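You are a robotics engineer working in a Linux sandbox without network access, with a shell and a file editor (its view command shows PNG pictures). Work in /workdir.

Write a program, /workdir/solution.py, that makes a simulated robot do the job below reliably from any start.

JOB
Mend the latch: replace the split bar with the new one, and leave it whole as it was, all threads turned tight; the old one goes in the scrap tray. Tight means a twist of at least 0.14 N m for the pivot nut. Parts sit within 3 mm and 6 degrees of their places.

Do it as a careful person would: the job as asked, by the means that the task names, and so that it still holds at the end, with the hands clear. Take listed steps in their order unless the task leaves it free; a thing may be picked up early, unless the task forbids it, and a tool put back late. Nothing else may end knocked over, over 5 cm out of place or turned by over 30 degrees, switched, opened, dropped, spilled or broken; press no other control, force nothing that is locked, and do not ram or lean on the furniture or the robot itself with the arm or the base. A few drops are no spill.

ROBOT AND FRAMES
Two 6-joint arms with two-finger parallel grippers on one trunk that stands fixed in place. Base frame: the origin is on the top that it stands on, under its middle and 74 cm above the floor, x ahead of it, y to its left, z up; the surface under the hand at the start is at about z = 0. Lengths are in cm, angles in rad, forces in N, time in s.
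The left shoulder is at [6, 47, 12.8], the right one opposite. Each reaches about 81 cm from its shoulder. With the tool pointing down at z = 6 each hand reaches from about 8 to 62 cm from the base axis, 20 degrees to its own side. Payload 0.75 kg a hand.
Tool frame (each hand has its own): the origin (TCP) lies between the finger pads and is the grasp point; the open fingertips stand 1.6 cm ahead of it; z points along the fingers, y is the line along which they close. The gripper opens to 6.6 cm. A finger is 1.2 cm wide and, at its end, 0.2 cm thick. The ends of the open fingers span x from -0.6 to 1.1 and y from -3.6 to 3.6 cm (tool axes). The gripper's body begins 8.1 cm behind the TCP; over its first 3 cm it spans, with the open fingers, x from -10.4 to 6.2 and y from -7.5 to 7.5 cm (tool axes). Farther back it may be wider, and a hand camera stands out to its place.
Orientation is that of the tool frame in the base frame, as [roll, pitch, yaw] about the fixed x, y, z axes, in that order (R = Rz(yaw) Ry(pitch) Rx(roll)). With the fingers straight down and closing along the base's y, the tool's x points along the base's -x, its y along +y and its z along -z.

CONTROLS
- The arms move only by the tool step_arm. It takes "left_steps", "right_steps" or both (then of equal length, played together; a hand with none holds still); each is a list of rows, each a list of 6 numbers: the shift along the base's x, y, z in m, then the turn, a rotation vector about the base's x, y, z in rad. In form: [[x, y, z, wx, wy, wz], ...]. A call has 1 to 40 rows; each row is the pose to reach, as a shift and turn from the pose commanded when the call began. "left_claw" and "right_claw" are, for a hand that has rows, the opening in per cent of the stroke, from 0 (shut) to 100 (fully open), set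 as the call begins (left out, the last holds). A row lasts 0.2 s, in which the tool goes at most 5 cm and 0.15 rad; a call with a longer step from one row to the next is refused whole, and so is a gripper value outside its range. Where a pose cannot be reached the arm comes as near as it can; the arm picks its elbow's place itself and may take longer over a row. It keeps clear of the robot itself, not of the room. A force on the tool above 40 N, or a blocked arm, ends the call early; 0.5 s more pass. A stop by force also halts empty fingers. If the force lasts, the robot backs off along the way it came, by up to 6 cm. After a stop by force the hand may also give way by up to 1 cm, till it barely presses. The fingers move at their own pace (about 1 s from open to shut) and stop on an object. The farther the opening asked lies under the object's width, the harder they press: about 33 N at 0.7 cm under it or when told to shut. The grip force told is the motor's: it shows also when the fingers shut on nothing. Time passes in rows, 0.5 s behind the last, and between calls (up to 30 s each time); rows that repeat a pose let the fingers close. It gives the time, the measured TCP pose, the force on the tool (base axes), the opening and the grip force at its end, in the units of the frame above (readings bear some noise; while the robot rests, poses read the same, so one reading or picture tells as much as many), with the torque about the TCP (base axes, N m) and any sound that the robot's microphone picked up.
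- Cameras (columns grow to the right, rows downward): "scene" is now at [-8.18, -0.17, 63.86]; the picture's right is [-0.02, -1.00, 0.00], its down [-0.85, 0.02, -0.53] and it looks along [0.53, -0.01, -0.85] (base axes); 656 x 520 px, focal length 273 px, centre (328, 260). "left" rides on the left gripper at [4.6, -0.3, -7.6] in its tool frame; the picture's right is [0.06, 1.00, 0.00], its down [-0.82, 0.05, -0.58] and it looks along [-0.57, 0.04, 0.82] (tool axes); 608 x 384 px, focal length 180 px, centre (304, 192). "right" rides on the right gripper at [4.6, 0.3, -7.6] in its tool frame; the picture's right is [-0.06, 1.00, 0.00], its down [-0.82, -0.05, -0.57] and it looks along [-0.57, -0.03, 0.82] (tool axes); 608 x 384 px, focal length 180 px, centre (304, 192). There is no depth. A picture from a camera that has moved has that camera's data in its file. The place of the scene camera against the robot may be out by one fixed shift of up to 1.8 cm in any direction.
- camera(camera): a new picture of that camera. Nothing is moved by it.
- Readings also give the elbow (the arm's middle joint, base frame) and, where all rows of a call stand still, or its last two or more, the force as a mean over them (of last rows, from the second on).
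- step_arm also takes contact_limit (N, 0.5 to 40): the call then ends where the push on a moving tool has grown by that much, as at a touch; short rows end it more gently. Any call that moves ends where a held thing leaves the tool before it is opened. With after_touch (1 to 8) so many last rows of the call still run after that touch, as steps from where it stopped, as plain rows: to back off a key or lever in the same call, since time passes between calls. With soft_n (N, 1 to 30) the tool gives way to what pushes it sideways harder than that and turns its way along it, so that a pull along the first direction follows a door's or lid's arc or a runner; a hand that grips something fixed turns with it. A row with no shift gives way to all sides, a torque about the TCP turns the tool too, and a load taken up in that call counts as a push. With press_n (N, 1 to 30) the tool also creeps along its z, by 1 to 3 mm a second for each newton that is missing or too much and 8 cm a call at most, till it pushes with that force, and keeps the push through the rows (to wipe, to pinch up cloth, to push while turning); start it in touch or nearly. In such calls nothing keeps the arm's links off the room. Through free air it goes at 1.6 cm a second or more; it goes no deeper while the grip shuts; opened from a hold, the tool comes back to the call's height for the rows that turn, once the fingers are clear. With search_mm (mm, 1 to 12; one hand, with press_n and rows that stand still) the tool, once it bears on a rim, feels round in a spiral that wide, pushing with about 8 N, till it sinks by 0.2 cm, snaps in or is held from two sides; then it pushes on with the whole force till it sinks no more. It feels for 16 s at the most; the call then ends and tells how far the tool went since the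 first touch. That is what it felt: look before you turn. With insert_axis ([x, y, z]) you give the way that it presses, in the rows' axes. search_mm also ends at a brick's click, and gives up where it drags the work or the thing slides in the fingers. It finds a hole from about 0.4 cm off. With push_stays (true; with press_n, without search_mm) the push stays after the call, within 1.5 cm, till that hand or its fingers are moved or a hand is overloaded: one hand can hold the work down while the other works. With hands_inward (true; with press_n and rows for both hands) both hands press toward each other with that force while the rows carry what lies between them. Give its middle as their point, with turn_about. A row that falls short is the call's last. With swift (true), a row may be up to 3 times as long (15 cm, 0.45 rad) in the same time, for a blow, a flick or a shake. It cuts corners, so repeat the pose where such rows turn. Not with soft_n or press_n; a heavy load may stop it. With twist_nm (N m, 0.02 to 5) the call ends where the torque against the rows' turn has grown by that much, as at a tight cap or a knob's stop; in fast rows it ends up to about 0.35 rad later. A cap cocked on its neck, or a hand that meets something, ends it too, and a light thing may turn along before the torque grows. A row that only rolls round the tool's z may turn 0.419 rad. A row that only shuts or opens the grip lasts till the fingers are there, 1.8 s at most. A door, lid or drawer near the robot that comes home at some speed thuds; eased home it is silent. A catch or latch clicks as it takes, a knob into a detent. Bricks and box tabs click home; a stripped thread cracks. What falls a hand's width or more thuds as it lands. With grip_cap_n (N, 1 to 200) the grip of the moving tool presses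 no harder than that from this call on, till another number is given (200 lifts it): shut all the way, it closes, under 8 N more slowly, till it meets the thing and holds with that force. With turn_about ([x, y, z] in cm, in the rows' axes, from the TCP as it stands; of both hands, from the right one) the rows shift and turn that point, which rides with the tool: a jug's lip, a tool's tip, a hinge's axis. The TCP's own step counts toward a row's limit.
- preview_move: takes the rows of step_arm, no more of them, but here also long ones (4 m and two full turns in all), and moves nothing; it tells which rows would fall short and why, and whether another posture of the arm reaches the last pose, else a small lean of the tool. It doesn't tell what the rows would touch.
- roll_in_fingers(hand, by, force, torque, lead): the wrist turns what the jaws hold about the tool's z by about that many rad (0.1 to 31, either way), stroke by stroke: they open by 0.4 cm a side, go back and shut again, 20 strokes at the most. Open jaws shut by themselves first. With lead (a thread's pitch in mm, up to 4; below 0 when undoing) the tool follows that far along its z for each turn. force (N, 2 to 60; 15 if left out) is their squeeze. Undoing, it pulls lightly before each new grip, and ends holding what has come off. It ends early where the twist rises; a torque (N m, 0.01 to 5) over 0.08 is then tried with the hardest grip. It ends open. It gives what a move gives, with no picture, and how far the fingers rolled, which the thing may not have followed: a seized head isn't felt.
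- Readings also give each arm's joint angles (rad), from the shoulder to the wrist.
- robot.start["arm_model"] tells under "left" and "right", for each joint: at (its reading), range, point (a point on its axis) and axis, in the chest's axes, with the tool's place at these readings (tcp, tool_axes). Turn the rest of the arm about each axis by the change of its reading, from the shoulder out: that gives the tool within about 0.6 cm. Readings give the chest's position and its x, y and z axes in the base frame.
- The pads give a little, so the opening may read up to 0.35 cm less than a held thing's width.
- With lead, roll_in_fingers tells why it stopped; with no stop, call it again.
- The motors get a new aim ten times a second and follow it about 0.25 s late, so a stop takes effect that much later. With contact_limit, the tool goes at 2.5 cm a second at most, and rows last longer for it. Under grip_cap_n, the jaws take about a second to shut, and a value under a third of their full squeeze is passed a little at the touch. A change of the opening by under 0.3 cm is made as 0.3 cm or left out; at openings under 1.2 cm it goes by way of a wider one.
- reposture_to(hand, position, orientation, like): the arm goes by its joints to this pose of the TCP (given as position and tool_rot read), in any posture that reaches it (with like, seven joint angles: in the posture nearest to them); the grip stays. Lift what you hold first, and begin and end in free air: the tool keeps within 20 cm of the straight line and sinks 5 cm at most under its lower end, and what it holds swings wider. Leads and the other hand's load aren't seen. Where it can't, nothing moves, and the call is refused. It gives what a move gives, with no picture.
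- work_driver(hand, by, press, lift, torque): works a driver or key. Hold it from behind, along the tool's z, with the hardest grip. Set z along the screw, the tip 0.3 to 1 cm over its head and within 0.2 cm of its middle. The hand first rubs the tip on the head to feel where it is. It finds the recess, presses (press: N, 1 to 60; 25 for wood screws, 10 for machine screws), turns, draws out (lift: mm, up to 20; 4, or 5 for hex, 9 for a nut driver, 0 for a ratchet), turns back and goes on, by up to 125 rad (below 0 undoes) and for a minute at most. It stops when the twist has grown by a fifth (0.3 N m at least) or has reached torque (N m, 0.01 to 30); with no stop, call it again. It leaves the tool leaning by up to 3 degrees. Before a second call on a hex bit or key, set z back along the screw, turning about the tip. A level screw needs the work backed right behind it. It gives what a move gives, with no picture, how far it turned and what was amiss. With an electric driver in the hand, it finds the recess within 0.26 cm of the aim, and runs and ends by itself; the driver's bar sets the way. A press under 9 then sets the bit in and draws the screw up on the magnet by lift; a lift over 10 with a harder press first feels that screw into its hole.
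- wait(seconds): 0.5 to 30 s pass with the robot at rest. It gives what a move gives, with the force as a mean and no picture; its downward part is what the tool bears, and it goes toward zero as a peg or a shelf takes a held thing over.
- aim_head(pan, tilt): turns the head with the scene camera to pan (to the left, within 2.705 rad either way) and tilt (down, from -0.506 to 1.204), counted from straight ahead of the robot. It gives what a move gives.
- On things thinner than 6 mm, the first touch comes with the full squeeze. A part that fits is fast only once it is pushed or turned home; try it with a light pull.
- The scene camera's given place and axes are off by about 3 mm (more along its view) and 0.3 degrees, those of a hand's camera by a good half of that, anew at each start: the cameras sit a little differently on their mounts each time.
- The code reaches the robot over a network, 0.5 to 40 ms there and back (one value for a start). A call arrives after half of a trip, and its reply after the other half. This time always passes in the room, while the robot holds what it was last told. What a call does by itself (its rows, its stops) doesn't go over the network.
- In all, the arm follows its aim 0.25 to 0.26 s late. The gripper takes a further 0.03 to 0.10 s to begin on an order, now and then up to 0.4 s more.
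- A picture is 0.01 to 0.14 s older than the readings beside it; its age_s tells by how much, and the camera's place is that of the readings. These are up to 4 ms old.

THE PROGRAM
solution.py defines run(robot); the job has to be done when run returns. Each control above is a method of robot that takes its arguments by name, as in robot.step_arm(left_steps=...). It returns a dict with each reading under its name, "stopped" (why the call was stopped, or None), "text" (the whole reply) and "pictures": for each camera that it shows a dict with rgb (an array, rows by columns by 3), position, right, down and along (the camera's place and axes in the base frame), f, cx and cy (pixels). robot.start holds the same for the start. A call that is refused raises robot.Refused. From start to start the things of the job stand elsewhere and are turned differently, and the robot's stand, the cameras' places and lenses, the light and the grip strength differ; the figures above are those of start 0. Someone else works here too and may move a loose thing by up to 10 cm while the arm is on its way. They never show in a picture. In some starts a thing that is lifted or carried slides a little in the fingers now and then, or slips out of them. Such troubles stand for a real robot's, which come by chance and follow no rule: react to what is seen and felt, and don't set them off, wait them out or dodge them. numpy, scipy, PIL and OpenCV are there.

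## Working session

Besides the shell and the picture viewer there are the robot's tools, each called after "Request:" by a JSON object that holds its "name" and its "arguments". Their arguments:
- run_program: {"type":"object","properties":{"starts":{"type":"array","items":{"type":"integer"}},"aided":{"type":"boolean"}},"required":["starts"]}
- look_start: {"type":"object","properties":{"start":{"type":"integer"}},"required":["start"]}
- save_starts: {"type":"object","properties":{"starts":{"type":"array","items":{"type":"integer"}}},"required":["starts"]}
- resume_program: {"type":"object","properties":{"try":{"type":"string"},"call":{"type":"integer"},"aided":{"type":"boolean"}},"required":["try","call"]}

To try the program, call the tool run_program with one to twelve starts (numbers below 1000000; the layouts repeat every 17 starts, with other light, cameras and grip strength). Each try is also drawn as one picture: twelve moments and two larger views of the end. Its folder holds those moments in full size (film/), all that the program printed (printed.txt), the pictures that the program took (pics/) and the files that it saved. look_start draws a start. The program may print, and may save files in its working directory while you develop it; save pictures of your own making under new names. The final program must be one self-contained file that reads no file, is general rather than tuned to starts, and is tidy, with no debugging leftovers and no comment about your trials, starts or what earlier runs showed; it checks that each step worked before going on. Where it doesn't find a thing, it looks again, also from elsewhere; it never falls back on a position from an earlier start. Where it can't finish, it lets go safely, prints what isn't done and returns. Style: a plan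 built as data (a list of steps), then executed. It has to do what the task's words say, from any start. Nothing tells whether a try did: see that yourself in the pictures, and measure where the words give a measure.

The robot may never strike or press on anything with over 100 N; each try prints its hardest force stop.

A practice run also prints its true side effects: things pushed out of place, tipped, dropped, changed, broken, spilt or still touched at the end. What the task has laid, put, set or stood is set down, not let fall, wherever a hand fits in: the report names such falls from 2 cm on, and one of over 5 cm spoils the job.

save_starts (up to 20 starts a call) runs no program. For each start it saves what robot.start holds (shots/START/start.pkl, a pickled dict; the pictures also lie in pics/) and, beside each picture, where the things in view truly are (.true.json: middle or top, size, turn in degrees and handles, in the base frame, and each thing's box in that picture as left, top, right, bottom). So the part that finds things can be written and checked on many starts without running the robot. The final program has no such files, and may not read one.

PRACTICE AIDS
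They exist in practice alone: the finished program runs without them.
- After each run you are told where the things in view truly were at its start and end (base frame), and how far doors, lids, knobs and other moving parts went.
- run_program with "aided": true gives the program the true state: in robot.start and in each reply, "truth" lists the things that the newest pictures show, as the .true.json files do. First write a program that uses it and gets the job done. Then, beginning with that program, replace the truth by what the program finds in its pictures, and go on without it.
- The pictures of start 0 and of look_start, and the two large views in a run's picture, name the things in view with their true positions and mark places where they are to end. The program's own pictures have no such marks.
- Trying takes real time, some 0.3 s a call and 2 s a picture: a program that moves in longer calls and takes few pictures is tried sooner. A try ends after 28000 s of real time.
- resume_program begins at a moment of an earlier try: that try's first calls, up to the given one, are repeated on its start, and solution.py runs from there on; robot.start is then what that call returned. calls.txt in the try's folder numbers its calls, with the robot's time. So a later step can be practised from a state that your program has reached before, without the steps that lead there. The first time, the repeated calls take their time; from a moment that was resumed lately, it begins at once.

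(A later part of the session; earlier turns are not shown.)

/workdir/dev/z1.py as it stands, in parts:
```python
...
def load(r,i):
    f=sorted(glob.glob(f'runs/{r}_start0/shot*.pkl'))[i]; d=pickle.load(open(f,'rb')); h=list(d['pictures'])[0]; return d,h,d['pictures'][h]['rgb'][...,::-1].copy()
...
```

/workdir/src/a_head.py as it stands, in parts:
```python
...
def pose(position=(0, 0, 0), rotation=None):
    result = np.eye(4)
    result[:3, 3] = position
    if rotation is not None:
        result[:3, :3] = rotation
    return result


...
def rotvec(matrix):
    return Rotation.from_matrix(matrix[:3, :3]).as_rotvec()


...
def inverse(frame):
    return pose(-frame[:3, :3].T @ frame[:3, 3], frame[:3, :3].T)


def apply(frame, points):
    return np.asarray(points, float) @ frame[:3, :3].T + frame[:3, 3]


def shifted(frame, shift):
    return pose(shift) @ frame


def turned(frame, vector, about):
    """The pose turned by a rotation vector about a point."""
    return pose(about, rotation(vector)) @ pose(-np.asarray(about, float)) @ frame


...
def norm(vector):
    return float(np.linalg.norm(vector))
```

Request:
{"name": "run_program", "arguments": {"starts": [0,1]}}

```text
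start 0: the program ran to its end; ended at 177 s after 177 calls; force stops 0; side effects: none; picture: runs/008_start0/film.png
truly, at the start (base frame, cm): new bar middle [30.8, -11.5, 2.0], turned -176.0 degrees; latch staple middle [38.3, 2.0, 3.6], turned -90.0 degrees; latch keeper middle [35.0, -6.6, 3.6], turned -90.0 degrees; pivot nut middle [37.7, 18.0, 4.9], turned -90.0 degrees; split bar middle [37.7, 6.0, 4.2], turned -90.0 degrees; latch scrap top [36.7, -22.0, 0.4], turned -90.0 degrees; scrap tray middle [36.7, -22.0, 1.5], turned -90.0 degrees; latch leaflet middle [59.8, 11.9, 13.3], turned -89.0 degrees; front shoe middle [24.4, 47.1, 2.5], turned -90.0 degrees; shoe spring middle [26.3, 52.9, 1.4], turned -90.0 degrees; shoe spring middle [22.5, 52.9, 1.4], turned -90.0 degrees
truly, at the end (base frame, cm): new bar middle [30.8, -11.5, 2.0], turned -176.0 degrees; latch staple middle [38.3, 2.0, 3.6], turned -90.0 degrees; latch keeper middle [35.0, -6.6, 3.6], turned -90.0 degrees; pivot nut middle [37.7, 18.0, 4.9], turned -90.0 degrees; split bar middle [37.7, 6.0, 4.2], turned -90.0 degrees; latch scrap top [36.7, -22.0, 0.4], turned -90.0 degrees; latch leaflet middle [59.8, 11.9, 13.3], turned -89.0 degrees; scrap tray middle [36.7, -22.0, 1.5], turned -90.0 degrees
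26] F [-2.7, 5.8, -2.6] T [-0.06, 0.01, -0.08] w 6.6 g 0.0 stop None []
rel [0.92 0.29 0.06] [-0.007  0.033 -0.021] {} | t 161.4 p [38.06, 2.44, 11.41] r [3.128, -0.035, 3.14] F [-7.9, 11.2, -3.3] T [-0.06, -0.07, 0.07] w 6.6 g 0.0 stop None []
rel [-0.08 -0.16  0.47] [-0.013 -0.036  0.006] {} | t 162.3 p [38.46, 2.27, 11.11] r [3.129, -0.009, -3.141] F [7.4, -10.0, 1.5] T [0.03, 0.08, -0.07] w 6.6 g 0.1 stop None []
rel [0. 0. 0.] [0. 0. 0.] {} | t 164.1 p [38.44, 2.27, 11.09] r [3.129, -0.009, -3.141] F [8.0, -9.4, 1.5] T [0.05, 0.09, -0.07] w 6.6 g 0.0 stop None []
rel [0. 0. 0.] [0. 0. 0.] {} | t 165.8 p [38.42, 2.27, 11.1] r [3.129, -0.009, -3.141] F [7.6, -8.6, 1.3] T [0.04, 0.1, -0.07] w 6.6 g 0.1 stop None []
rel [0. 0. 0.] [0. 0. 0.] {} | t 167.5 p [38.4, 2.27, 11.09] r [3.129, -0.009, -3.141] F [5.9, -8.6, 2.1] T [0.04, 0.07, -0.05] w 6.6 g 0.1 stop None []
rel [0. 0. 0.] [0.   0.   0.01] {} | t 168.4 p [38.48, 2.28, 11.11] r [3.129, -0.006, -3.131] F [8.2, -9.2, 2.7] T [0.03, 0.1, -0.08] w 6.6 g 0.0 stop None []
rel [0. 0. 0.] [0.   0.   0.01] {} | t 169.4 p [38.43, 2.32, 11.11] r [3.126, -0.005, -3.12] F [2.5, -3.0, -0.3] T [-0.04, -0.1, -0.05] w 6.6 g 0.0 stop None []
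rel [0. 0. 0.] [0.   0.   0.01] {} | t 170.3 p [38.37, 2.22, 11.01] r [3.131, -0.009, -3.114] F [4.6, -7.2, 0.0] T [0.04, -0.03, -0.07] w 6.6 g 0.0 stop None []
rel [0. 0. 0.] [0.   0.   0.01] {} | t 171.2 p [38.42, 2.27, 11.03] r [3.128, -0.005, -3.105] F [4.2, -4.8, -0.3] T [-0.12, -0.01, -0.06] w 6.6 g 0.0 stop None []
rel [0. 0. 0.] [ 0.    0.   -0.01] {} | t 172.2 p [38.41, 2.3, 11.03] r [3.128, -0.005, -3.105] F [1.1, -1.7, -1.4] T [-0.09, 0.0, -0.04] w 6.6 g 0.1 stop None []
rel [0. 0. 0.] [ 0.    0.   -0.01] {} | t 173.1 p [38.43, 2.26, 10.83] r [3.129, -0.005, -3.115] F [8.9, -12.0, 1.7] T [0.04, 0.07, 0.06] w 6.6 g 0.0 stop None []
rel [0. 0. 0.] [ 0.    0.   -0.01] {} | t 174.0 p [38.31, 2.39, 11.08] r [3.123, -0.009, -3.124] F [-0.7, 0.0, -1.5] T [0.06, 0.03, 0.06] w 6.6 g 0.0 stop None []
rel [0. 0. 0.] [ 0.    0.   -0.01] {} | t 175.0 p [38.34, 2.4, 11.22] r [3.124, -0.01, -3.136] F [-6.0, 7.2, -3.3] T [-0.07, -0.07, 0.1] w 6.6 g 0.1 stop None []
rel [0. 0. 0.] [ 0.    0.   -0.01] {} | t 175.9 p [38.44, 2.22, 11.08] r [3.131, -0.004, 3.138] F [7.1, -10.4, 1.6] T [0.04, 0.03, 0.07] w 6.6 g 0.0 stop None []
rel [0. 0. 0.] [ 0.    0.   -0.01] {} | t 176.8 p [38.41, 2.24, 11.08] r [3.129, -0.005, 3.129] F [4.4, -5.9, 0.2] T [-0.05, -0.05, 0.08] w 6.6 g 0.1 stop None []

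start 1: the program ran to its end; ended at 181 s after 177 calls; force stops 0; side effects: none; picture: runs/008_start1/film.png
truly, at the start (base frame, cm): new bar middle [14.8, 13.3, 2.0], turned 68.0 degrees; latch staple middle [38.3, 2.0, 3.6], turned -90.0 degrees; latch keeper middle [35.0, -6.6, 3.6], turned -90.0 degrees; pivot nut middle [37.7, 18.0, 4.9], turned -90.0 degrees; split bar middle [37.7, 6.0, 4.2], turned -90.0 degrees; latch scrap top [36.7, -22.0, 0.4], turned -90.0 degrees; scrap tray middle [36.7, -22.0, 1.5], turned -90.0 degrees; latch leaflet middle [58.7, 12.2, 13.3], turned -90.0 degrees; front shoe middle [24.4, 47.1, 2.5], turned -90.0 degrees; shoe spring middle [26.3, 52.9, 1.4], turned -90.0 degrees; shoe spring middle [22.5, 52.9, 1.4], turned -90.0 degrees
truly, at the end (base frame, cm): new bar middle [14.8, 13.3, 2.0], turned 68.0 degrees; latch staple middle [38.3, 2.0, 3.6], turned -90.0 degrees; latch keeper middle [35.0, -6.6, 3.6], turned -90.0 degrees; pivot nut middle [37.7, 18.0, 4.9], turned -90.0 degrees; split bar middle [37.7, 6.0, 4.2], turned -90.0 degrees; latch scrap top [36.7, -22.0, 0.4], turned -90.0 degrees; latch leaflet middle [58.7, 12.2, 13.3], turned -90.0 degrees; scrap tray middle [36.7, -22.0, 1.5], turned -90.0 degrees
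7.6, -0.6] T [-0.04, -0.01, -0.07] w 6.59 g 0.1 stop None []
rel [0.92 0.29 0.06] [-0.007  0.033 -0.021] {} | t 165.3 p [38.07, 2.41, 11.47] r [3.124, -0.032, 3.14] F [-4.6, 6.2, -0.5] T [0.09, -0.04, 0.07] w 6.59 g 0.1 stop None []
rel [-0.08 -0.16  0.47] [-0.013 -0.036  0.006] {} | t 166.2 p [38.46, 2.29, 10.77] r [3.125, -0.008, 3.14] F [9.1, -11.5, 1.5] T [0.0, 0.09, -0.11] w 6.59 g 0.0 stop None []
rel [0. 0. 0.] [0. 0. 0.] {} | t 168.0 p [38.39, 2.26, 10.78] r [3.125, -0.01, 3.138] F [9.1, -11.9, 0.9] T [0.04, 0.06, -0.05] w 6.59 g 0.1 stop None []
rel [0. 0. 0.] [0. 0. 0.] {} | t 169.7 p [38.37, 2.26, 10.8] r [3.125, -0.01, 3.138] F [8.6, -10.3, 1.5] T [0.0, 0.08, -0.06] w 6.59 g 0.0 stop None []
rel [0. 0. 0.] [0. 0. 0.] {} | t 171.5 p [38.36, 2.26, 10.83] r [3.125, -0.008, 3.138] F [6.6, -9.3, 0.5] T [0.05, 0.08, -0.05] w 6.59 g 0.0 stop None []
rel [0. 0. 0.] [0.   0.   0.01] {} | t 172.4 p [38.4, 2.29, 10.68] r [3.126, -0.007, -3.138] F [9.8, -12.3, 2.0] T [0.05, 0.04, -0.06] w 6.59 g 0.0 stop None []
rel [0. 0. 0.] [0.   0.   0.01] {} | t 173.4 p [38.41, 2.27, 10.69] r [3.126, -0.004, -3.121] F [9.1, -12.0, 1.4] T [0.03, 0.06, -0.09] w 6.59 g 0.0 stop None []
rel [0. 0. 0.] [0.   0.   0.01] {} | t 174.3 p [38.33, 2.3, 10.71] r [3.124, -0.009, -3.114] F [0.8, -0.5, -2.7] T [-0.07, -0.08, -0.06] w 6.59 g 0.0 stop None []
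rel [0. 0. 0.] [0.   0.   0.01] {} | t 175.3 p [38.37, 2.31, 10.75] r [3.124, -0.005, -3.108] F [3.3, -4.6, -0.2] T [0.0, 0.05, -0.09] w 6.59 g 0.1 stop None []
rel [0. 0. 0.] [ 0.    0.   -0.01] {} | t 176.2 p [38.36, 2.31, 10.77] r [3.124, -0.005, -3.108] F [3.1, -4.3, -0.8] T [0.03, 0.03, -0.06] w 6.59 g 0.1 stop None []
rel [0. 0. 0.] [ 0.    0.   -0.01] {} | t 177.2 p [38.3, 2.33, 10.84] r [3.122, -0.007, -3.11] F [-0.9, 1.1, -2.1] T [-0.03, 0.05, 0.12] w 6.59 g 0.1 stop None []
rel [0. 0. 0.] [ 0.    0.   -0.01] {} | t 178.1 p [38.35, 2.32, 10.86] r [3.122, -0.005, -3.119] F [2.3, -3.5, -0.9] T [0.02, 0.06, 0.11] w 6.59 g 0.1 stop None []
rel [0. 0. 0.] [ 0.    0.   -0.01] {} | t 179.1 p [38.31, 2.33, 11.06] r [3.124, -0.007, -3.129] F [-3.7, 5.3, -2.1] T [-0.04, -0.06, 0.05] w 6.59 g 0.0 stop None []
rel [0. 0. 0.] [ 0.    0.   -0.01] {} | t 180.0 p [38.27, 2.26, 11.21] r [3.126, -0.009, 3.142] F [-4.2, 5.9, -3.4] T [-0.06, -0.06, 0.1] w 6.59 g 0.1 stop None []
rel [0. 0. 0.] [ 0.    0.   -0.01] {} | t 181.0 p [38.32, 2.26, 10.96] r [3.126, -0.007, 3.13] F [-1.2, 2.5, -1.8] T [-0.07, -0.03, 0.06] w 6.59 g 0.0 stop None []
```

```bash
cd /workdir; cat > dev/id.py <<'E'
exec(open('/workdir/src/a_head.py').read())
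import pickle,sys
np.set_printoptions(precision=2,suppress=True,linewidth=220)
am,log=pickle.load(open(sys.argv[1],'rb')); m=am['left']
idx=[0,1,3,4,5,6]
def fk(q):
    T=pose(m['tcp'],np.array(m['tool_axes']).T); M=np.eye(4); ax=[];pt=[]
    for j in idx:
        a=np.array(m['axis'][j]); a=a/norm(a); p=np.array(m['point'][j]); ax.append(M[:3,:3]@a); pt.append(apply(M,p))
        M=M@turned(np.eye(4),a*(q[j]-m['at'][j]),p)
    T=M@T; J=np.array([[*np.cross(a,T[:3,3]-p),*a] for a,p in zip(ax,pt)]).T
    return shifted(T,(0,0,12.77)),J
prev=None
for p,R,r in log:
    q=np.array(r['left_joint angles']); T,J=fk(q)
    read=pose(r['left_position'],Rotation.from_euler('xyz',r['left_tool_rot']).as_matrix())
    e=np.linalg.solve(J,np.r_[p-read[:3,3],rotvec(pose(p,R)@inverse(read))])
    tau=J.T@np.r_[np.array(r['left_wrist_force'])/100,r['left_ft_torque']]
    print(p,'read-cmd',read[:3,3]-p,'e(mrad)',(e*1000).round().astype(int),'dq',((q-prev)[idx]*1000).round().astype(int) if prev is not None else '','tau',tau,'fkerr %.2f'%norm(T[:3,3]-read[:3,3]))
    prev=q
E
python3 dev/id.py runs/008_start0/ident.pkl | head -88
```

```text
[37.7 14.  12. ] read-cmd [-0.36 -0.09  0.64] e(mrad) [  2   3  16 -21 -30   8] dq  tau [ 0.39 -1.33 -1.08  0.13 -0.11  0.05] fkerr 0.05
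[38. 14. 12.] read-cmd [-0.52  0.1   0.2 ] e(mrad) [  3   2   3 -21 -26   8] dq [-5  9  0  0  2 -5] tau [ 0.03  0.21  1.94 -0.01  1.32  0.07] fkerr 0.02
[38.3 14.  12. ] read-cmd [-0.55  0.21  0.07] e(mrad) [  4   3  -2 -21 -24  10] dq [-6  7 -5  0  1 -6] tau [0.53 0.74 2.48 0.18 1.48 0.04] fkerr 0.06
[38.6 14.  12. ] read-cmd [-0.64  0.26  0.11] e(mrad) [  3   6  -7 -21 -23   7] dq [-3  3 -7  0  4 -3] tau [0.19 0.6  2.69 0.08 1.74 0.06] fkerr 0.05
[38.9 14.  12. ] read-cmd [-0.51  0.22  0.  ] e(mrad) [  4   0   0 -20 -25   8] dq [ -5  12 -17   0   5  -5] tau [0.37 0.63 2.3  0.09 1.43 0.08] fkerr 0.08
[38.6 14.  12. ] read-cmd [-0.22  0.23  0.01] e(mrad) [  9  -7  11 -20 -30  12] dq [0 0 0 0 2 0] tau [ 0.23  0.36  1.14  0.02  0.65 -0.02] fkerr 0.08
[38.3 14.  12. ] read-cmd [ 0.02  0.24 -0.09] e(mrad) [ 13 -13  17 -20 -30  16] dq [ 0  0  3  0 -4  0] tau [ 0.06 -0.49 -1.79 -0.01 -1.1  -0.05] fkerr 0.06
[38. 14. 12.] read-cmd [ 0.15  0.33 -0.36] e(mrad) [ 16 -22  21 -21 -33  18] dq [ 0  0 11  0 -3  3] tau [-0.38 -0.38 -2.18 -0.15 -1.45 -0.04] fkerr 0.03
[37.7 14.  12. ] read-cmd [ 0.12  0.34 -0.51] e(mrad) [ 16 -23  18 -20 -31  17] dq [ 5 -5 13  0 -5  4] tau [-0.22 -0.04 -2.45 -0.12 -1.84 -0.06] fkerr 0.03
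[37.4 14.  12. ] read-cmd [ 0.14  0.34 -0.54] e(mrad) [ 16 -24  18 -20 -30  18] dq [ 5 -7 11  0 -6  5] tau [-0.39 -0.15 -2.61 -0.15 -1.88 -0.07] fkerr 0.03
[37.1 14.  12. ] read-cmd [ 0.13  0.35 -0.56] e(mrad) [ 16 -23  16 -21 -29  18] dq [ 4 -7 12  0 -5  3] tau [ 0.04 -0.36 -2.38  0.02 -1.59 -0.06] fkerr 0.03
[36.8 14.  12. ] read-cmd [ 0.12  0.41 -0.56] e(mrad) [ 17 -21  13 -21 -28  19] dq [ 5 -8 12  0 -3  4] tau [-0.44  0.1  -2.47 -0.17 -1.9  -0.06] fkerr 0.05
[36.5 14.  12. ] read-cmd [ 0.2   0.37 -0.58] e(mrad) [ 18 -24  17 -21 -28  20] dq [ 3 -4  7  0 -4  5] tau [-0.63  0.03 -2.28 -0.3  -1.67 -0.06] fkerr 0.06
[36.8 14.  12. ] read-cmd [-0.1   0.37 -0.58] e(mrad) [ 13 -17   6 -21 -24  15] dq [0 0 2 0 0 0] tau [-0.04  0.68  0.16 -0.01 -0.27 -0.  ] fkerr 0.05
[37.1 14.  12. ] read-cmd [-0.38  0.33 -0.43] e(mrad) [  8 -10   0 -20 -25  12] dq [ 0  0 -5  0  4 -2] tau [0.15 1.16 1.98 0.12 0.85 0.07] fkerr 0.06
[37.4 14.  12. ] read-cmd [-0.41  0.19  0.  ] e(mrad) [  6  -3   4 -22 -27  12] dq [ -1   0 -14   0   7  -3] tau [0.03 0.57 2.4  0.06 1.49 0.07] fkerr 0.09
[37.7 14.  12. ] read-cmd [-0.34  0.25  0.01] e(mrad) [  8  -3   5 -22 -27  14] dq [ -7   7 -12   0   3  -7] tau [0.58 0.83 2.59 0.28 1.5  0.08] fkerr 0.05
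[37.7 14.3 12. ] read-cmd [-0.21  0.06  0.01] e(mrad) [  7 -11  17 -22 -32  13] dq [-4  0 -2  0  0 -4] tau [ 0.3  -0.38 -0.21  0.2   0.08  0.09] fkerr 0.04
[37.7 14.6 12. ] read-cmd [-0.2  -0.07 -0.19] e(mrad) [  5 -17  20 -21 -31  11] dq [-3  0  9  0 -3 -3] tau [ 0.44 -0.83 -2.21  0.26 -1.21  0.06] fkerr 0.06
[37.7 14.9 12. ] read-cmd [-0.26 -0.19 -0.47] e(mrad) [  2 -26  24 -20 -33   7] dq [ 0  0  8  0 -4 -2] tau [ 0.1  -0.37 -2.47  0.13 -1.63  0.06] fkerr 0.07
[37.7 15.2 12. ] read-cmd [-0.29 -0.14 -0.57] e(mrad) [  2 -25  19 -20 -30   8] dq [-7 -7 14  0 -5 -5] tau [ 0.39  0.22 -2.05  0.29 -1.58  0.09] fkerr 0.02
[37.7 14.9 12. ] read-cmd [-0.34  0.24 -0.53] e(mrad) [  8 -18   9 -21 -32  13] dq [0 0 0 0 3 0] tau [-0.14  1.13  1.51 -0.02  0.53  0.02] fkerr 0.06
[37.7 14.6 12. ] read-cmd [-0.23  0.46 -0.42] e(mrad) [ 13 -12   3 -21 -28  19] dq [ 0  0 -3  0  0  0] tau [-0.11  1.17  2.05 -0.1   0.9  -0.06] fkerr 0.06
[37.7 14.3 12. ] read-cmd [-0.09  0.51 -0.07] e(mrad) [ 16  -3   2 -21 -24  18] dq [  1   0 -12   0   2   5] tau [ 0.19  0.36  2.18  0.06  1.44 -0.06] fkerr 0.06
[37.7 14.  12. ] read-cmd [-0.06  0.57 -0.06] e(mrad) [ 17  -2   1 -21 -24  19] dq [  4   5 -11   0   5   4] tau [-0.45  1.1   2.88 -0.23  1.66 -0.05] fkerr 0.03
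[37.7 13.7 12. ] read-cmd [-0.01  0.59  0.  ] e(mrad) [ 18  -2   3 -20 -25  19] dq [  3   9 -14   0   6   3] tau [-0.13  1.09  2.91 -0.16  1.65 -0.1 ] fkerr 0.04
[37.7 13.4 12. ] read-cmd [-0.02  0.62  0.08] e(mrad) [ 18  -1   3 -21 -28  20] dq [  4   5 -10   0   5   4] tau [-0.1   0.53  2.53 -0.08  1.63 -0.08] fkerr 0.07
[37.7 13.1 12. ] read-cmd [-0.18  0.6   0.06] e(mrad) [ 15   3  -3 -21 -25  17] dq [ 9  5 -9  0  3  8] tau [-0.18  0.9   2.79 -0.2   1.66 -0.09] fkerr 0.07
[37.7 12.8 12. ] read-cmd [-0.15  0.5  -0.03] e(mrad) [ 14  -1   0 -21 -24  16] dq [  5  11 -14   0   4   6] tau [-0.35  0.88  2.65 -0.19  1.55 -0.04] fkerr 0.04
[37.7 13.1 12. ] read-cmd [-0.15  0.19 -0.03] e(mrad) [ 10  -9  13 -22 -28  11] dq [0 0 0 0 0 0] tau [-0.25 -0.29 -0.09 -0.09  0.13  0.02] fkerr 0.04
[37.7 13.4 12. ] read-cmd [-0.23 -0.02 -0.35] e(mrad) [  5 -17  15 -21 -26   7] dq [ 0  0 11  0 -9  0] tau [ 0.16 -0.47 -1.86  0.11 -1.17  0.04] fkerr 0.04
[37.7 13.7 12. ] read-cmd [-0.33 -0.14 -0.65] e(mrad) [  2 -24  15 -21 -25   8] dq [-2  0 10  0 -5 -6] tau [ 0.01 -0.03 -2.05  0.08 -1.51  0.1 ] fkerr 0.03
[37.7 14.  12. ] read-cmd [-0.29 -0.13 -0.61] e(mrad) [  3 -26  18 -22 -29   9] dq [-5 -7  9  0  0 -5] tau [-0.17  0.01 -2.33 -0.02 -1.74  0.06] fkerr 0.02
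[37.7 14.  12.3] read-cmd [-0.34 -0.04 -0.74] e(mrad) [  4 -23  10 -22 -23  10] dq [ 0 -4  0  0  3  0] tau [ 0.04  0.34 -1.43  0.09 -1.34  0.08] fkerr 0.06
[37.7 14.  12.6] read-cmd [-0.46  0.09 -0.88] e(mrad) [  3 -23   5 -21 -24  11] dq [ 0 -3  0  0 11 -2] tau [ 0.04  1.11  0.7   0.11 -0.07  0.09] fkerr 0.04
[37.7 14.  12.9] read-cmd [-0.54  0.21 -1.  ] e(mrad) [  3 -23   1 -20 -27  10] dq [-2 -2 -2  0 10  0] tau [-0.01  1.59  1.16  0.04  0.03  0.11] fkerr 0.03
[37.7 14.  13.2] read-cmd [-0.46  0.27 -1.03] e(mrad) [  6 -22  -2 -21 -23  11] dq [-2 -3 -5  0  7  0] tau [0.44 1.37 1.06 0.19 0.07 0.05] fkerr 0.02
[37.7 14.  12.9] read-cmd [-0.41  0.19 -0.69] e(mrad) [  5 -20   6 -20 -28  12] dq [ 0  0  0  0 -5 -1] tau [ 0.37  0.6  -0.51  0.19 -0.64  0.04] fkerr 0.06
[37.7 14.  12.6] read-cmd [-0.29  0.1  -0.38] e(mrad) [  6 -16  11 -22 -28  13] dq [ 0  0  0  0 -7  0] tau [ 0.16 -0.19 -1.64  0.12 -1.12  0.07] fkerr 0.06
[37.7 14.  12.3] read-cmd [-0.23  0.02 -0.15] e(mrad) [  6 -14  17 -21 -30  11] dq [ 0  0  2  0 -9  0] tau [-0.05 -0.23 -1.76  0.06 -1.18  0.05] fkerr 0.06
[37.7 14.  12. ] read-cmd [-0.24  0.08 -0.14] e(mrad) [  6 -12  13 -20 -28  12] dq [  0   0  10   0 -10   0] tau [ 0.06 -0.6  -2.14  0.08 -1.31  0.03] fkerr 0.05
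[37.7 14.  11.7] read-cmd [-0.24  0.05  0.01] e(mrad) [  6 -10  15 -21 -30  12] dq [ 0  0  5  0 -9  0] tau [ 0.43 -0.63 -1.74  0.25 -0.98  0.03] fkerr 0.06
[37.7 14.  11.4] read-cmd [-0.22  0.06  0.13] e(mrad) [  7  -6  14 -21 -28  13] dq [ 0  0  7  0 -9  0] tau [ 0.18 -1.27 -2.1   0.13 -0.93  0.02] fkerr 0.08
[37.7 14.  11.1] read-cmd [-0.14  0.01  0.35] e(mrad) [  7  -5  20 -21 -32  13] dq [ 0  0  2  0 -7  0] tau [-0.13 -0.43 -0.73 -0.01 -0.32  0.05] fkerr 0.06
[37.7 14.  10.8] read-cmd [-0.16  0.02  0.39] e(mrad) [  7  -2  17 -21 -29  13] dq [  0   0   7   0 -10   0] tau [ 0.26 -0.9  -1.18  0.19 -0.39  0.07] fkerr 0.04
[37.7 14.  11.1] read-cmd [-0.21  0.07  0.08] e(mrad) [  7  -5  11 -22 -24  14] dq [0 0 2 0 3 0] tau [ 0.22 -0.9  -1.38  0.13 -0.67  0.07] fkerr 0.05
[37.7 14.  11.4] read-cmd [-0.34  0.24 -0.2 ] e(mrad) [  8  -7   3 -21 -24  14] dq [ 0  0  0  0 11  0] tau [ 0.23  0.6   0.96  0.06  0.35 -0.01] fkerr 0.08
[37.7 14.  11.7] read-cmd [-0.45  0.34 -0.46] e(mrad) [  7 -10  -1 -21 -26  13] dq [ 0  0 -2  0  9  0] tau [0.29 1.25 1.91 0.13 0.75 0.01] fkerr 0.05
[37.7 14.  12. ] read-cmd [-0.42  0.3  -0.47] e(mrad) [  7 -12   1 -21 -27  13] dq [-1  0 -9  0 10  0] tau [0.02 1.72 1.95 0.03 0.57 0.05] fkerr 0.07
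[37.91 14.49 12.2 ] read-cmd [-0.33 -0.03 -0.56] e(mrad) [  2 -22  15 -16 -29   7] dq [-20  -4   0  28  -5 -18] tau [-0.1  -0.42 -2.23 -0.05 -1.45  0.06] fkerr 0.06
[37.38 14.35 12.22] read-cmd [-0.03  0.26 -0.53] e(mrad) [ 12 -23  16 -20 -31  12] dq [ 16   0   0 -33  14  30] tau [-0.5  -0.18 -1.61 -0.2  -1.2  -0.05] fkerr 0.05
[37.26 13.9  11.71] read-cmd [-0.13  0.34 -0.02] e(mrad) [ 12  -7  10 -21 -30   7] dq [11  0  0 -4 -5  0] tau [ 0.08 -0.01  0.48  0.02  0.42  0.04] fkerr 0.05
[37.23 13.85 12.  ] read-cmd [-0.58  0.07 -0.09] e(mrad) [  0  -6   5 -18 -29  13] dq [ 0  0 -7 30 14  2] tau [ 0.3   0.88  2.34 -0.06  1.34 -0.12] fkerr 0.04
[36.07 12.87 11.9 ] read-cmd [ 0.03  0.35 -0.5 ] e(mrad) [ 18 -19  12 -27 -27  24] dq [ 22   0  16  -5 -30  15] tau [-0.18 -0.15 -2.27 -0.02 -1.65 -0.04] fkerr 0.02
[38.97 13.33 11.77] read-cmd [-0.42  0.19 -0.04] e(mrad) [  8  -4   4 -26 -27  11] dq [ -31   72 -126  -30   87  -15] tau [0.02 0.56 2.69 0.11 1.81 0.07] fkerr 0.04
[37.39 13.01 12.1 ] read-cmd [ 0.18  0.12 -0.7 ] e(mrad) [ 14 -34  29 -21 -34  16] dq [ 24 -42  79  -5 -77   1] tau [-0.26 -0.   -2.36 -0.12 -1.78 -0.02] fkerr 0.06
[37.66 13.43 11.94] read-cmd [-0.29 -0.13 -0.54] e(mrad) [  1 -22  16 -17 -25   8] dq [ -7  -2   2  15   9 -14] tau [ 0.56 -0.09 -1.2   0.22 -0.95  0.05] fkerr 0.04
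[38.06 14.53 12.19] read-cmd [-0.28 -0.17 -0.71] e(mrad) [  1 -28  18 -18 -26   8] dq [-33 -16  24  25  -7 -36] tau [-0.12 -0.31 -2.73 -0.06 -1.88  0.07] fkerr 0.04
[38.23 13.36 12.55] read-cmd [-0.23  0.47 -0.45] e(mrad) [ 14  -8  -3 -25 -20  19] dq [ 21  -1 -21 -37   2  35] tau [-0.02  0.87  2.02 -0.03  1.1  -0.06] fkerr 0.02
[37.73 14.16 11.41] read-cmd [-0.13 -0.04 -0.53] e(mrad) [  4 -25  20 -16 -29   9] dq [-10   0  45  30 -37 -21] tau [ 0.25 -0.14 -2.37  0.12 -1.75  0.09] fkerr 0.10
[37.84 14.46 11.01] read-cmd [-0.46  0.01  0.04] e(mrad) [  3  -5   7 -23 -27  13] dq [-4  0 -5  2 30 -6] tau [ 0.47  0.6   2.47  0.17  1.53 -0.06] fkerr 0.10
[37.21 14.45 12.15] read-cmd [-0.    0.18 -0.91] e(mrad) [ 13 -34  20 -23 -32  15] dq [ 14  -6  -2 -32  12   6] tau [-0.51  0.52 -0.67 -0.17 -0.85 -0.03] fkerr 0.04
[37.63 13.73 12.47] read-cmd [-0.12  0.49 -0.91] e(mrad) [ 16 -26   9 -25 -33  23] dq [  4   0 -10  -5 -10   8] tau [-0.16  1.5   1.32 -0.03  0.36 -0.02] fkerr 0.03
[38.23 14.41 11.62] read-cmd [-0.39  0.05 -0.02] e(mrad) [  2  -6   9 -18 -27  13] dq [-18   4  -5  23   3   2] tau [ 0.03  0.73  2.39 -0.08  1.41 -0.02] fkerr 0.09
[38.23 14.15 11.94] read-cmd [-0.42  0.04 -0.  ] e(mrad) [  4  -9  12 -23 -32  11] dq [ -3   9 -26  17  26 -54] tau [0.64 0.67 2.53 0.18 1.53 0.04] fkerr 0.06
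[37.62 14.02 11.14] read-cmd [ 0.15  0.07 -0.34] e(mrad) [ 12 -26  29 -20 -34  18] dq [ 15   1  36 -33 -52  87] tau [-0.63 -0.55 -2.16 -0.26 -1.32 -0.04] fkerr 0.06
[37.62 14.4  12.73] read-cmd [-0.21  0.19 -1.05] e(mrad) [  9 -31  12 -22 -28   7] dq [  2 -19  -2  -5  35 -40] tau [ 0.02  1.55  0.78 -0.   -0.23  0.07] fkerr 0.05
[38.75 13.93 11.59] read-cmd [-0.46  0.16 -0.01] e(mrad) [  4  -6   8 -20 -32  17] dq [-12  26 -38  12  -2  19] tau [ 0.11  0.48  2.3  -0.12  1.61 -0.11] fkerr 0.05
[37.72 14.01 11.57] read-cmd [ 0.13  0.25 -0.55] e(mrad) [ 16 -24  18 -23 -27  17] dq [  9 -12  38 -12 -28  20] tau [-0.15 -0.27 -1.74 -0.08 -1.26 -0.08] fkerr 0.04
[38.61 13.09 10.52] read-cmd [-0.46  0.07 -0.01] e(mrad) [  3  -7   9 -21 -30   8] dq [ -7  72 -94  45  70 -55] tau [ 0.08  0.59  2.37 -0.03  1.54  0.08] fkerr 0.05
[36.95 14.35 11.5 ] read-cmd [ 0.11 -0.01 -0.5 ] e(mrad) [ 11 -33  33 -21 -39  12] dq [ 10 -93 128 -24 -82  51] tau [-0.27 -0.16 -2.37 -0.05 -1.66 -0.05] fkerr 0.04
[37.46 14.17 11.89] read-cmd [-0.44  0.14 -0.8 ] e(mrad) [  3 -22   6 -19 -26   7] dq [  0   0  -2   3   2 -35] tau [-0.54  1.63  1.6  -0.25  0.36  0.06] fkerr 0.04
[37.7  13.33 11.34] read-cmd [-0.36  0.39  0.06] e(mrad) [ 11  -1   2 -25 -30  14] dq [ 14  35 -65 -24  54  39] tau [-0.01  1.17  2.87  0.    1.58 -0.07] fkerr 0.04
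[38.01 13.75 11.86] read-cmd [-0.58  0.02 -0.44] e(mrad) [ -2 -15   8 -16 -30  -2] dq [ -9   0   0  12  -2 -30] tau [ 0.13  0.85  0.85 -0.04  0.27  0.06] fkerr 0.06
[37.7 14.  12. ] read-cmd [-0.31 -0.22 -0.67] e(mrad) [  0 -30  23 -18 -31  17] dq [  0  -7  13   3 -16   3] tau [ 0.56 -0.28 -2.42  0.13 -1.68 -0.09] fkerr 0.02
[37.7 14.  12. ] read-cmd [-0.27 -0.17 -0.66] e(mrad) [  1 -29  22 -18 -31  16] dq [-1  0  1  0  0  0] tau [ 0.15 -0.02 -1.87 -0.01 -1.4  -0.05] fkerr 0.05
[37.7 14.  12. ] read-cmd [-0.26 -0.15 -0.62] e(mrad) [  2 -28  23 -18 -32  17] dq [ 0 -2  0  0  0  0] tau [ 0.02  0.05 -1.84 -0.07 -1.44 -0.08] fkerr 0.03
[37.7 14.  12. ] read-cmd [-0.25 -0.13 -0.61] e(mrad) [  2 -28  22 -18 -32  17] dq [0 0 0 0 0 0] tau [ 0.3   0.39 -1.3   0.06 -1.19 -0.08] fkerr 0.05
[37.7 14.  12. ] read-cmd [-0.32 -0.12 -0.58] e(mrad) [  2 -25  19 -21 -31  14] dq [-2 -1  4  4 -1 13] tau [-0.07  0.25 -0.91 -0.1  -0.9  -0.04] fkerr 0.11
[37.7 14.  12. ] read-cmd [-0.29 -0.15 -0.57] e(mrad) [  2 -25  18 -21 -28  16] dq [ 0 -2  0  0 -2  8] tau [-0.1  -0.26 -2.53 -0.01 -1.75 -0.05] fkerr 0.03
[37.7 14.  12. ] read-cmd [-0.17 -0.12 -0.57] e(mrad) [  6 -26  20 -24 -27  23] dq [-4  0  0  3 -2  4] tau [ 0.15 -0.04 -1.52 -0.02 -1.23 -0.08] fkerr 0.05
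[37.7 14.  12. ] read-cmd [-0.17 -0.04 -0.57] e(mrad) [  5 -25  18 -19 -28  17] dq [ 0  0  0 -5  0 14] tau [-0.24 -0.16 -2.38 -0.09 -1.82 -0.07] fkerr 0.08
[37.7 14.  12. ] read-cmd [-0.22 -0.06 -0.56] e(mrad) [  5 -24  18 -21 -28  10] dq [ 0  0  1  2  0 -2] tau [ 0.54  0.1  -1.3   0.19 -1.06  0.05] fkerr 0.10
[37.7 14.  12. ] read-cmd [-0.2  -0.03 -0.55] e(mrad) [  7 -23  16 -24 -26  14] dq [  0  -2   0   3   2 -14] tau [ 0.23  0.79 -0.47  0.06 -0.81  0.02] fkerr 0.03
[37.7 14.  12. ] read-cmd [-0.14  0.05 -0.52] e(mrad) [  6 -23  17 -18 -29   8] dq [ 0  0  0 -5  0 -3] tau [-0.12  0.36 -0.88  0.03 -0.93  0.05] fkerr 0.02
[37.7 14.  12. ] read-cmd [-0.19  0.02 -0.5 ] e(mrad) [  7 -23  19 -22 -31   9] dq [  0   0   0   2   0 -11] tau [-0.01 -0.03 -0.74 -0.04 -0.62  0.05] fkerr 0.04
[37.7 14.  12. ] read-cmd [-0.17  0.01 -0.55] e(mrad) [  7 -21  14 -21 -23   6] dq [ 0 -2  4  0 -5 -7] tau [ 0.29 -0.49 -2.61  0.18 -1.7   0.04] fkerr 0.02
[37.7 14.  12. ] read-cmd [-0.19  0.04 -0.54] e(mrad) [  7 -21  14 -22 -25   8] dq [  0   0   0   0   0 -12] tau [-0.21 -0.2  -2.57  0.01 -1.81  0.05] fkerr 0.03Traceback (most recent call last):
  File "/workdir/dev/id.py", line 19, in <module>
    print(p,'read-cmd',read[:3,3]-p,'e(mrad)',(e*1000).round().astype(int),'dq',((q-prev)[idx]*1000).round().astype(int) if prev is not None else '','tau',tau,'fkerr %.2f'%norm(T[:3,3]-read[:3,3]))
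    ~~~~~^^^^^^^^^^^^^^^^^^^^^^^^^^^^^^^^^^^^^^^^^^^^^^^^^^^^^^^^^^^^^^^^^^^^^^^^^^^^^^^^^^^^^^^^^^^^^^^^^^^^^^^^^^^^^^^^^^^^^^^^^^^^^^^^^^^^^^^^^^^^^^^^^^^^^^^^^^^^^^^^^^^^^^^^^^^^^^^^^^^^^^^^^^^^
BrokenPipeError: [Errno 32] Broken pipe
```

```bash
cd /workdir; cat >> dev/id.py <<'E'
E
cat > dev/id2.py <<'E'
import sys
src=open('/workdir/dev/id.py').read().split('prev=None')[0]
exec(src)
E=[];Q=[]
for p,R,r in log:
    q=np.array(r['left_joint angles']); T,J=fk(q)
    read=pose(r['left_position'],Rotation.from_euler('xyz',r['left_tool_rot']).as_matrix())
    E.append(np.linalg.solve(J,np.r_[p-read[:3,3],rotvec(pose(p,R)@inverse(read))])*1000); Q.append(q[idx]*1000)
E=np.array(E);Q=np.array(Q);dQ=np.diff(Q,axis=0,prepend=Q[:1])
for sl in (slice(1,88),slice(89,176)):
    for j in range(6):
        e,d=E[sl,j],dQ[sl,j]
        f=lambda m:'%5.1f±%3.1f(n%2d)'%(e[m].mean(),e[m].std(),m.sum()) if m.sum() else ' '*15
        print(j,'small+',f((d>2)&(d<15)),'small-',f((d<-2)&(d>-15)),'big+',f(d>=15),'big-',f(d<=-15),'still range',e[abs(d)<1].min().round() if (abs(d)<1).any() else '',e[abs(d)<1].max().round() if (abs(d)<1).any() else '')
E
python3 dev/id2.py runs/008_start0/ident.pkl;echo; python3 dev/id2.py runs/008_start1/ident.pkl; python3 dev/id.py runs/008_start1/ident.pkl 2>&1| sed -n 89,138p
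```

```text
0 small+  15.3±2.4(n16) small-   3.7±2.2(n17) big+  13.9±2.1(n 5) big-   3.1±2.6(n 4) still range -0.0 16.0
1 small+  -1.0±3.9(n12) small- -24.6±3.2(n14) big+  -4.5±2.2(n 4) big- -31.2±2.3(n 4) still range -29.0 -2.0
2 small+  17.3±3.0(n20) small-   2.2±4.0(n18) big+  22.8±7.2(n 7) big-   4.6±5.1(n 7) still range 3.0 23.0
3 small+ -20.4±2.7(n 7) small- -22.2±2.9(n 8) big+ -18.4±2.2(n 8) big- -22.7±2.5(n 7) still range -22.0 -18.0
4 small+ -26.1±2.5(n24) small- -29.1±2.4(n25) big+ -29.1±1.9(n 6) big- -31.8±4.0(n 7) still range -32.0 -24.0
5 small+  18.1±2.3(n19) small-   9.6±2.6(n18) big+  16.5±3.6(n 8) big-   7.5±3.6(n 9) still range 7.0 19.0
0 small+   5.5±1.9(n13) small-  -5.8±1.0(n10) big+   2.7±0.0(n 2) big-  -4.8±2.1(n 3) still range -8.0 7.0
1 small+  21.5±4.2(n11) small-  -9.7±2.2(n14) big+  23.8±5.2(n 9) big- -11.6±5.5(n 8) still range -8.0 17.0
2 small+ -23.4±9.4(n13) small- -41.0±6.8(n10) big+ -23.1±7.8(n27) big- -48.4±10.5(n23) still range -42.0 -16.0
3 small+   0.9±2.0(n 4) small-   1.7±1.8(n 8) big+   1.8±0.8(n 7) big-  -2.0±2.1(n 7) still range -2.0 5.0
4 small+  22.9±5.1(n20) small-  17.0±3.6(n25) big+  22.1±7.6(n15) big-  13.8±6.6(n17) still range 8.0 27.0
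5 small+   4.5±2.3(n16) small-  -3.5±1.2(n13) big+   4.4±1.9(n 6) big-  -6.9±2.2(n 7) still range -6.0 6.0

0 small+  14.4±1.7(n16) small-   4.8±0.8(n15) big+  13.2±1.8(n 6) big-   7.2±1.7(n 5) still range 4.0 15.0
1 small+  -4.6±2.3(n12) small- -27.9±2.4(n12) big+  -2.1±3.3(n 4) big- -29.4±2.4(n 4) still range -31.0 -4.0
2 small+  19.4±3.6(n22) small-   5.7±3.3(n18) big+  18.7±2.4(n 7) big-   0.0±5.4(n 7) still range 7.0 23.0
3 small+ -19.8±2.4(n 6) small- -23.9±2.8(n 6) big+ -20.4±1.5(n 6) big- -24.2±1.7(n 7) still range -25.0 -19.0
4 small+ -25.7±2.8(n25) small- -27.7±2.5(n24) big+ -18.4±4.7(n 6) big- -26.9±2.2(n 6) still range -32.0 -19.0
5 small+  16.0±2.2(n17) small-   4.4±1.7(n13) big+  19.7±3.7(n 8) big-   6.9±2.4(n11) still range 3.0 20.0
0 small+   2.6±1.5(n14) small-  -5.7±1.0(n11) big+  -0.1±0.0(n 2) big-  -4.0±1.3(n 4) still range -7.0 4.0
1 small+  15.1±5.7(n10) small- -11.6±13.2(n16) big+  17.9±6.4(n 9) big- -16.6±3.6(n 9) still range -22.0 8.0
2 small+ -18.8±8.5(n 9) small- -25.8±6.1(n10) big+ -14.7±9.0(n30) big- -39.3±8.8(n26) still range -33.0 -14.0
3 small+   5.2±1.5(n 5) small-   4.6±2.5(n 8) big+   6.3±1.8(n 7) big-   1.8±1.6(n 7) still range -1.0 6.0
4 small+  16.4±3.5(n22) small-  11.2±3.6(n25) big+  19.3±6.0(n16) big-  11.0±6.2(n15) still range 12.0 20.0
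5 small+   4.6±3.2(n13) small-  -6.3±2.5(n14) big+   2.1±1.8(n 7) big-  -6.7±1.9(n 6) still range -7.0 7.0
[38.3  2.  12. ] read-cmd [ 0.07  0.38 -0.27] e(mrad) [  5  17 -40   0  23   9] dq [ 144  379 -663  -21  248 1735] tau [-0.23  1.42  3.06 -0.13  2.52 -0.04] fkerr 0.05
[38.6  2.  12. ] read-cmd [-0.15  0.24 -0.24] e(mrad) [  1  16 -38  -1  19   4] dq [  0  11 -21   0  10   0] tau [ 0.35  0.78  1.98  0.08  1.79 -0.01] fkerr 0.07
[38.9  2.  12. ] read-cmd [-0.27  0.1  -0.17] e(mrad) [ -2  15 -33  -1  17   1] dq [  0  12 -24   0  13   0] tau [0.14 1.6  3.21 0.02 2.68 0.09] fkerr 0.07
[39.2  2.  12. ] read-cmd [-0.28  0.11 -0.19] e(mrad) [ -4  15 -34   2  16  -3] dq [ -3  14 -25  -4  12   0] tau [0.22 1.54 3.09 0.14 2.66 0.06] fkerr 0.07
[39.5  2.  12. ] read-cmd [-0.38  0.02 -0.21] e(mrad) [ -7  17 -39   4  20  -5] dq [ -2  12 -24   0  10  -5] tau [0.26 1.87 3.3  0.17 2.76 0.06] fkerr 0.01
[39.2  2.  12. ] read-cmd [-0.07  0.01 -0.53] e(mrad) [ -2   2 -21   3  15   0] dq [ 0  4  7  0 -7  0] tau [-0.02 -1.39 -1.97  0.03 -1.42 -0.  ] fkerr 0.12
[38.9  2.  12. ] read-cmd [ 0.14  0.1  -1.09] e(mrad) [  2 -13 -12   3  12   4] dq [ 0  0 17  0 -8  0] tau [-0.53 -0.96 -2.79 -0.14 -2.65 -0.  ] fkerr 0.06
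[38.6  2.  12. ] read-cmd [ 0.13  0.16 -1.47] e(mrad) [  3 -18 -15   2  13   5] dq [  4  -9  27   0 -13   3] tau [-0.15 -0.95 -3.1  -0.06 -2.97 -0.09] fkerr 0.02
[38.3  2.  12. ] read-cmd [ 0.09  0.12 -1.44] e(mrad) [  2 -22  -7   3   7   3] dq [ 5 -9 17  0 -7  5] tau [ 0.06 -1.15 -3.35  0.08 -3.08 -0.05] fkerr 0.04
[38.  2. 12.] read-cmd [ 0.2   0.14 -1.35] e(mrad) [  3 -22  -5   3   7   5] dq [  3 -12  19   0  -8   6] tau [ 0.16 -1.1  -3.17  0.1  -2.85 -0.08] fkerr 0.02
[37.7  2.  12. ] read-cmd [ 0.18  0.17 -1.42] e(mrad) [  3 -20 -11   3  12   5] dq [  6 -11  23  -1 -11   3] tau [-0.28 -1.82 -3.73 -0.04 -3.   -0.05] fkerr 0.07
[37.4  2.  12. ] read-cmd [ 0.19  0.21 -1.44] e(mrad) [  4 -18 -15   3  13   6] dq [  3 -10  21   0 -10   4] tau [-0.   -1.04 -3.23 -0.   -2.88 -0.06] fkerr 0.08
[37.1  2.  12. ] read-cmd [ 0.16  0.13 -1.48] e(mrad) [  3 -21 -11   3  12   4] dq [ 5 -9 16  0 -7  5] tau [ 0.42 -0.81 -3.17  0.16 -2.9  -0.07] fkerr 0.04
[37.4  2.  12. ] read-cmd [-0.19  0.17 -1.15] e(mrad) [ -2  -7 -25   3  13   0] dq [ 0 -3 -6  0  7  0] tau [-0.25  1.92  1.84 -0.09  0.81 -0.01] fkerr 0.06
[37.7  2.  12. ] read-cmd [-0.43  0.12 -0.94] e(mrad) [ -6   2 -35   3  16  -5] dq [ 0  0 -5  0  3  0] tau [0.42 1.22 1.6  0.22 0.97 0.1 ] fkerr 0.07
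[38.  2. 12.] read-cmd [-0.34  0.13 -0.18] e(mrad) [ -5  17 -37   4  18  -5] dq [ -5  -2 -24   0  11  -4] tau [0.51 1.5  3.07 0.25 2.47 0.06] fkerr 0.03
[38.3  2.  12. ] read-cmd [-0.33  0.06 -0.21] e(mrad) [ -6  14 -32   4  17  -5] dq [ -3  14 -25   0  10  -3] tau [0.46 1.53 3.09 0.22 2.51 0.08] fkerr 0.08
[38.3  2.3 12. ] read-cmd [-0.22 -0.14 -0.58] e(mrad) [ -6  -4 -12   4  10  -4] dq [-4  2 11  0 -7 -4] tau [ 0.55 -1.02 -2.06  0.24 -1.66  0.09] fkerr 0.07
[38.3  2.6 12. ] read-cmd [-0.24 -0.16 -1.34] e(mrad) [ -7 -22  -4   3   6  -5] dq [ -3   0  22   0 -10  -3] tau [-0.06 -1.45 -3.64  0.01 -3.09  0.09] fkerr 0.04
[38.3  2.9 12. ] read-cmd [-0.3  -0.12 -1.23] e(mrad) [ -7 -17 -10   3   7  -5] dq [ -2 -16  28   0 -13  -2] tau [-0.21 -0.1  -2.86 -0.03 -2.96  0.07] fkerr 0.07
[38.3  3.2 12. ] read-cmd [-0.26 -0.21 -1.31] e(mrad) [ -7 -23  -2   3   6  -6] dq [ -4 -11  23   0 -10  -3] tau [ 0.28 -0.07 -2.56  0.16 -2.64  0.09] fkerr 0.06
[38.3  2.9 12. ] read-cmd [-0.27  0.09 -1.11] e(mrad) [ -4  -9 -22   3  11  -3] dq [ 0 -1 -5  0  5  0] tau [-0.18  1.62  1.66 -0.05  0.77  0.05] fkerr 0.06
[38.3  2.6 12. ] read-cmd [-0.14  0.25 -0.48] e(mrad) [ -1   8 -30   3  14   1] dq [  0   0 -21   0   9   0] tau [-0.33  1.42  2.6  -0.09  1.93 -0.02] fkerr 0.04
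[38.3  2.3 12. ] read-cmd [-0.04  0.4  -0.24] e(mrad) [  2  17 -40   5  19   4] dq [  0   7 -19   0   9   0] tau [-0.01  1.25  2.91 -0.04  2.39 -0.06] fkerr 0.09
[38.3  2.  12. ] read-cmd [ 0.03  0.46 -0.28] e(mrad) [  4  20 -47   4  25   6] dq [  2  10 -20   0   7   0] tau [-0.17  1.75  3.22 -0.08  2.47 -0.13] fkerr 0.00
[38.3  1.7 12. ] read-cmd [-0.02  0.34 -0.32] e(mrad) [  2  16 -40   5  21   3] dq [  5  21 -36   0  17   5] tau [ 0.27  1.66  3.21  0.14  2.62 -0.05] fkerr 0.04
[38.3  1.4 12. ] read-cmd [ 0.08  0.31 -0.27] e(mrad) [  3  13 -34   4  19   5] dq [  2  21 -40   0  19   3] tau [-0.82  1.7   3.29 -0.27  2.77 -0.06] fkerr 0.07
[38.3  1.1 12. ] read-cmd [ 0.09  0.39 -0.26] e(mrad) [  4  17 -40   5  20   6] dq [  2  16 -32   0  16   2] tau [-0.    1.87  3.3   0.    2.78 -0.05] fkerr 0.02
[38.3  0.8 12. ] read-cmd [ 0.02  0.3  -0.21] e(mrad) [  2  16 -36   5  17   4] dq [  5  22 -43   0  21   4] tau [ 0.16  1.71  3.13  0.06  2.74 -0.06] fkerr 0.02
[38.3  1.1 12. ] read-cmd [ 0.04 -0.04 -0.73] e(mrad) [-1 -8 -9  4 11  1] dq [  0   2  14   0 -12   0] tau [ 0.14 -1.59 -2.45  0.05 -1.95 -0.01] fkerr 0.05
[38.3  1.4 12. ] read-cmd [-0.16 -0.05 -1.49] e(mrad) [ -4 -19 -13   4  12  -2] dq [  0  -7  40   0 -18   0] tau [ 0.2  -0.52 -2.87  0.07 -3.08 -0.  ] fkerr 0.06
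[38.3  1.7 12. ] read-cmd [-0.3  -0.14 -1.39] e(mrad) [ -7 -19 -10   4   9  -5] dq [  0 -19  29   0 -14   0] tau [ 0.43 -1.21 -3.41  0.19 -3.2   0.1 ] fkerr 0.06
[38.3  2.  12. ] read-cmd [-0.29 -0.08 -1.39] e(mrad) [ -7 -17 -15   4  11  -6] dq [ -3 -17  37   0 -15  -2] tau [-0.5  -0.46 -2.97 -0.13 -3.07  0.09] fkerr 0.12
[38.3  2.  12.3] read-cmd [-0.36  0.05 -1.7 ] e(mrad) [ -6 -14 -31   4  18  -5] dq [ 0 -4  4  0  5 -2] tau [ 0.1   1.22 -0.12  0.11 -0.91  0.1 ] fkerr 0.06
[38.3  2.  12.6] read-cmd [-0.39  0.15 -1.76] e(mrad) [ -6 -12 -37   4  19  -4] dq [ 0  0 -6  0  9  0] tau [-0.03  1.91  0.8   0.02 -0.29  0.05] fkerr 0.10
[38.3  2.  12.9] read-cmd [-0.35  0.1  -1.37] e(mrad) [ -5  -7 -34   3  16  -3] dq [ -2  -2 -21   0  15   0] tau [0.19 2.02 1.58 0.15 0.53 0.05] fkerr 0.03
[38.3  2.  13.2] read-cmd [-0.28  0.05 -0.92] e(mrad) [ -5  -3 -26   4  13  -3] dq [  0  -1 -21   0  16   0] tau [0.32 1.43 1.83 0.13 1.2  0.09] fkerr 0.08
[38.3  2.  12.9] read-cmd [-0.18 -0.09 -0.68] e(mrad) [ -5  -5 -14   3  10  -3] dq [ 0  0  0  0 -9  0] tau [ 0.24 -1.1  -2.3   0.11 -1.99  0.07] fkerr 0.02
[38.3  2.  12.6] read-cmd [-0.19 -0.05 -0.92] e(mrad) [ -5  -8 -17   4  12  -3] dq [  0   1  16   0 -14   0] tau [-0.15 -1.19 -2.12 -0.03 -1.68  0.01] fkerr 0.04
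[38.3  2.  12.3] read-cmd [-0.22 -0.02 -1.18] e(mrad) [ -5 -10 -20   3  14  -3] dq [  0   0  18   0 -12   0] tau [ 0.1  -0.51 -2.58  0.09 -2.59  0.04] fkerr 0.02
[38.3  2.  12. ] read-cmd [-0.2  -0.03 -1.26] e(mrad) [ -4 -12 -20   3  15  -3] dq [  0   0  12   0 -14   0] tau [ 0.52 -0.56 -2.91  0.22 -2.95  0.04] fkerr 0.04
[38.3  2.  11.7] read-cmd [-0.13 -0.08 -1.04] e(mrad) [ -4 -11 -15   4  14  -3] dq [ 0  0  3  0 -5  0] tau [ 0.41 -1.24 -2.78  0.17 -2.36  0.04] fkerr 0.05
[38.3  2.  11.4] read-cmd [-0.21 -0.02 -1.26] e(mrad) [ -5 -15 -15   4  11  -3] dq [  0   0  18   0 -14   0] tau [ 0.57 -0.73 -2.94  0.23 -2.79  0.03] fkerr 0.03
[38.3  2.  11.1] read-cmd [-0.16 -0.07 -1.07] e(mrad) [ -5 -16  -7   5   7  -3] dq [ 0  0  3  0 -5  0] tau [ 0.24 -1.12 -2.61  0.13 -2.19  0.05] fkerr 0.03
[38.3  2.  10.8] read-cmd [-0.19 -0.01 -1.3 ] e(mrad) [ -5 -16 -14   4  12  -3] dq [  0   0  18   0 -14   0] tau [-0.08 -0.4  -2.08 -0.03 -2.06  0.04] fkerr 0.04
[38.3  2.  11.1] read-cmd [-0.27  0.11 -1.57] e(mrad) [ -4 -16 -24   3  14  -2] dq [0 0 0 0 7 0] tau [-0.11  0.65 -0.5  -0.06 -0.98  0.02] fkerr 0.05
[38.3  2.  11.4] read-cmd [-0.28  0.15 -1.52] e(mrad) [ -4 -14 -24   4  12  -2] dq [ 0 -1 -9  0 10 -2] tau [-0.07  2.04  1.27 -0.01  0.13  0.06] fkerr 0.07
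[38.3  2.  11.7] read-cmd [-0.24  0.1  -1.42] e(mrad) [ -4 -13 -24   3  14  -2] dq [  0   0 -12   0  11   0] tau [ 0.34  1.02  0.04  0.13 -0.58  0.07] fkerr 0.11
[38.3  2.  12. ] read-cmd [-0.25  0.12 -1.34] e(mrad) [ -4  -8 -30   4  17  -4] dq [ -2  -2 -11   0  10   0] tau [0.35 1.63 1.5  0.13 0.64 0.04] fkerr 0.05
[38.8   1.65 11.37] read-cmd [-0.32  0.16 -0.42] e(mrad) [ -5   4 -21   5   3   3] dq [ -3   0  -8   3 -17  23] tau [-0.17  1.43  2.47 -0.1   1.94 -0.03] fkerr 0.08
```

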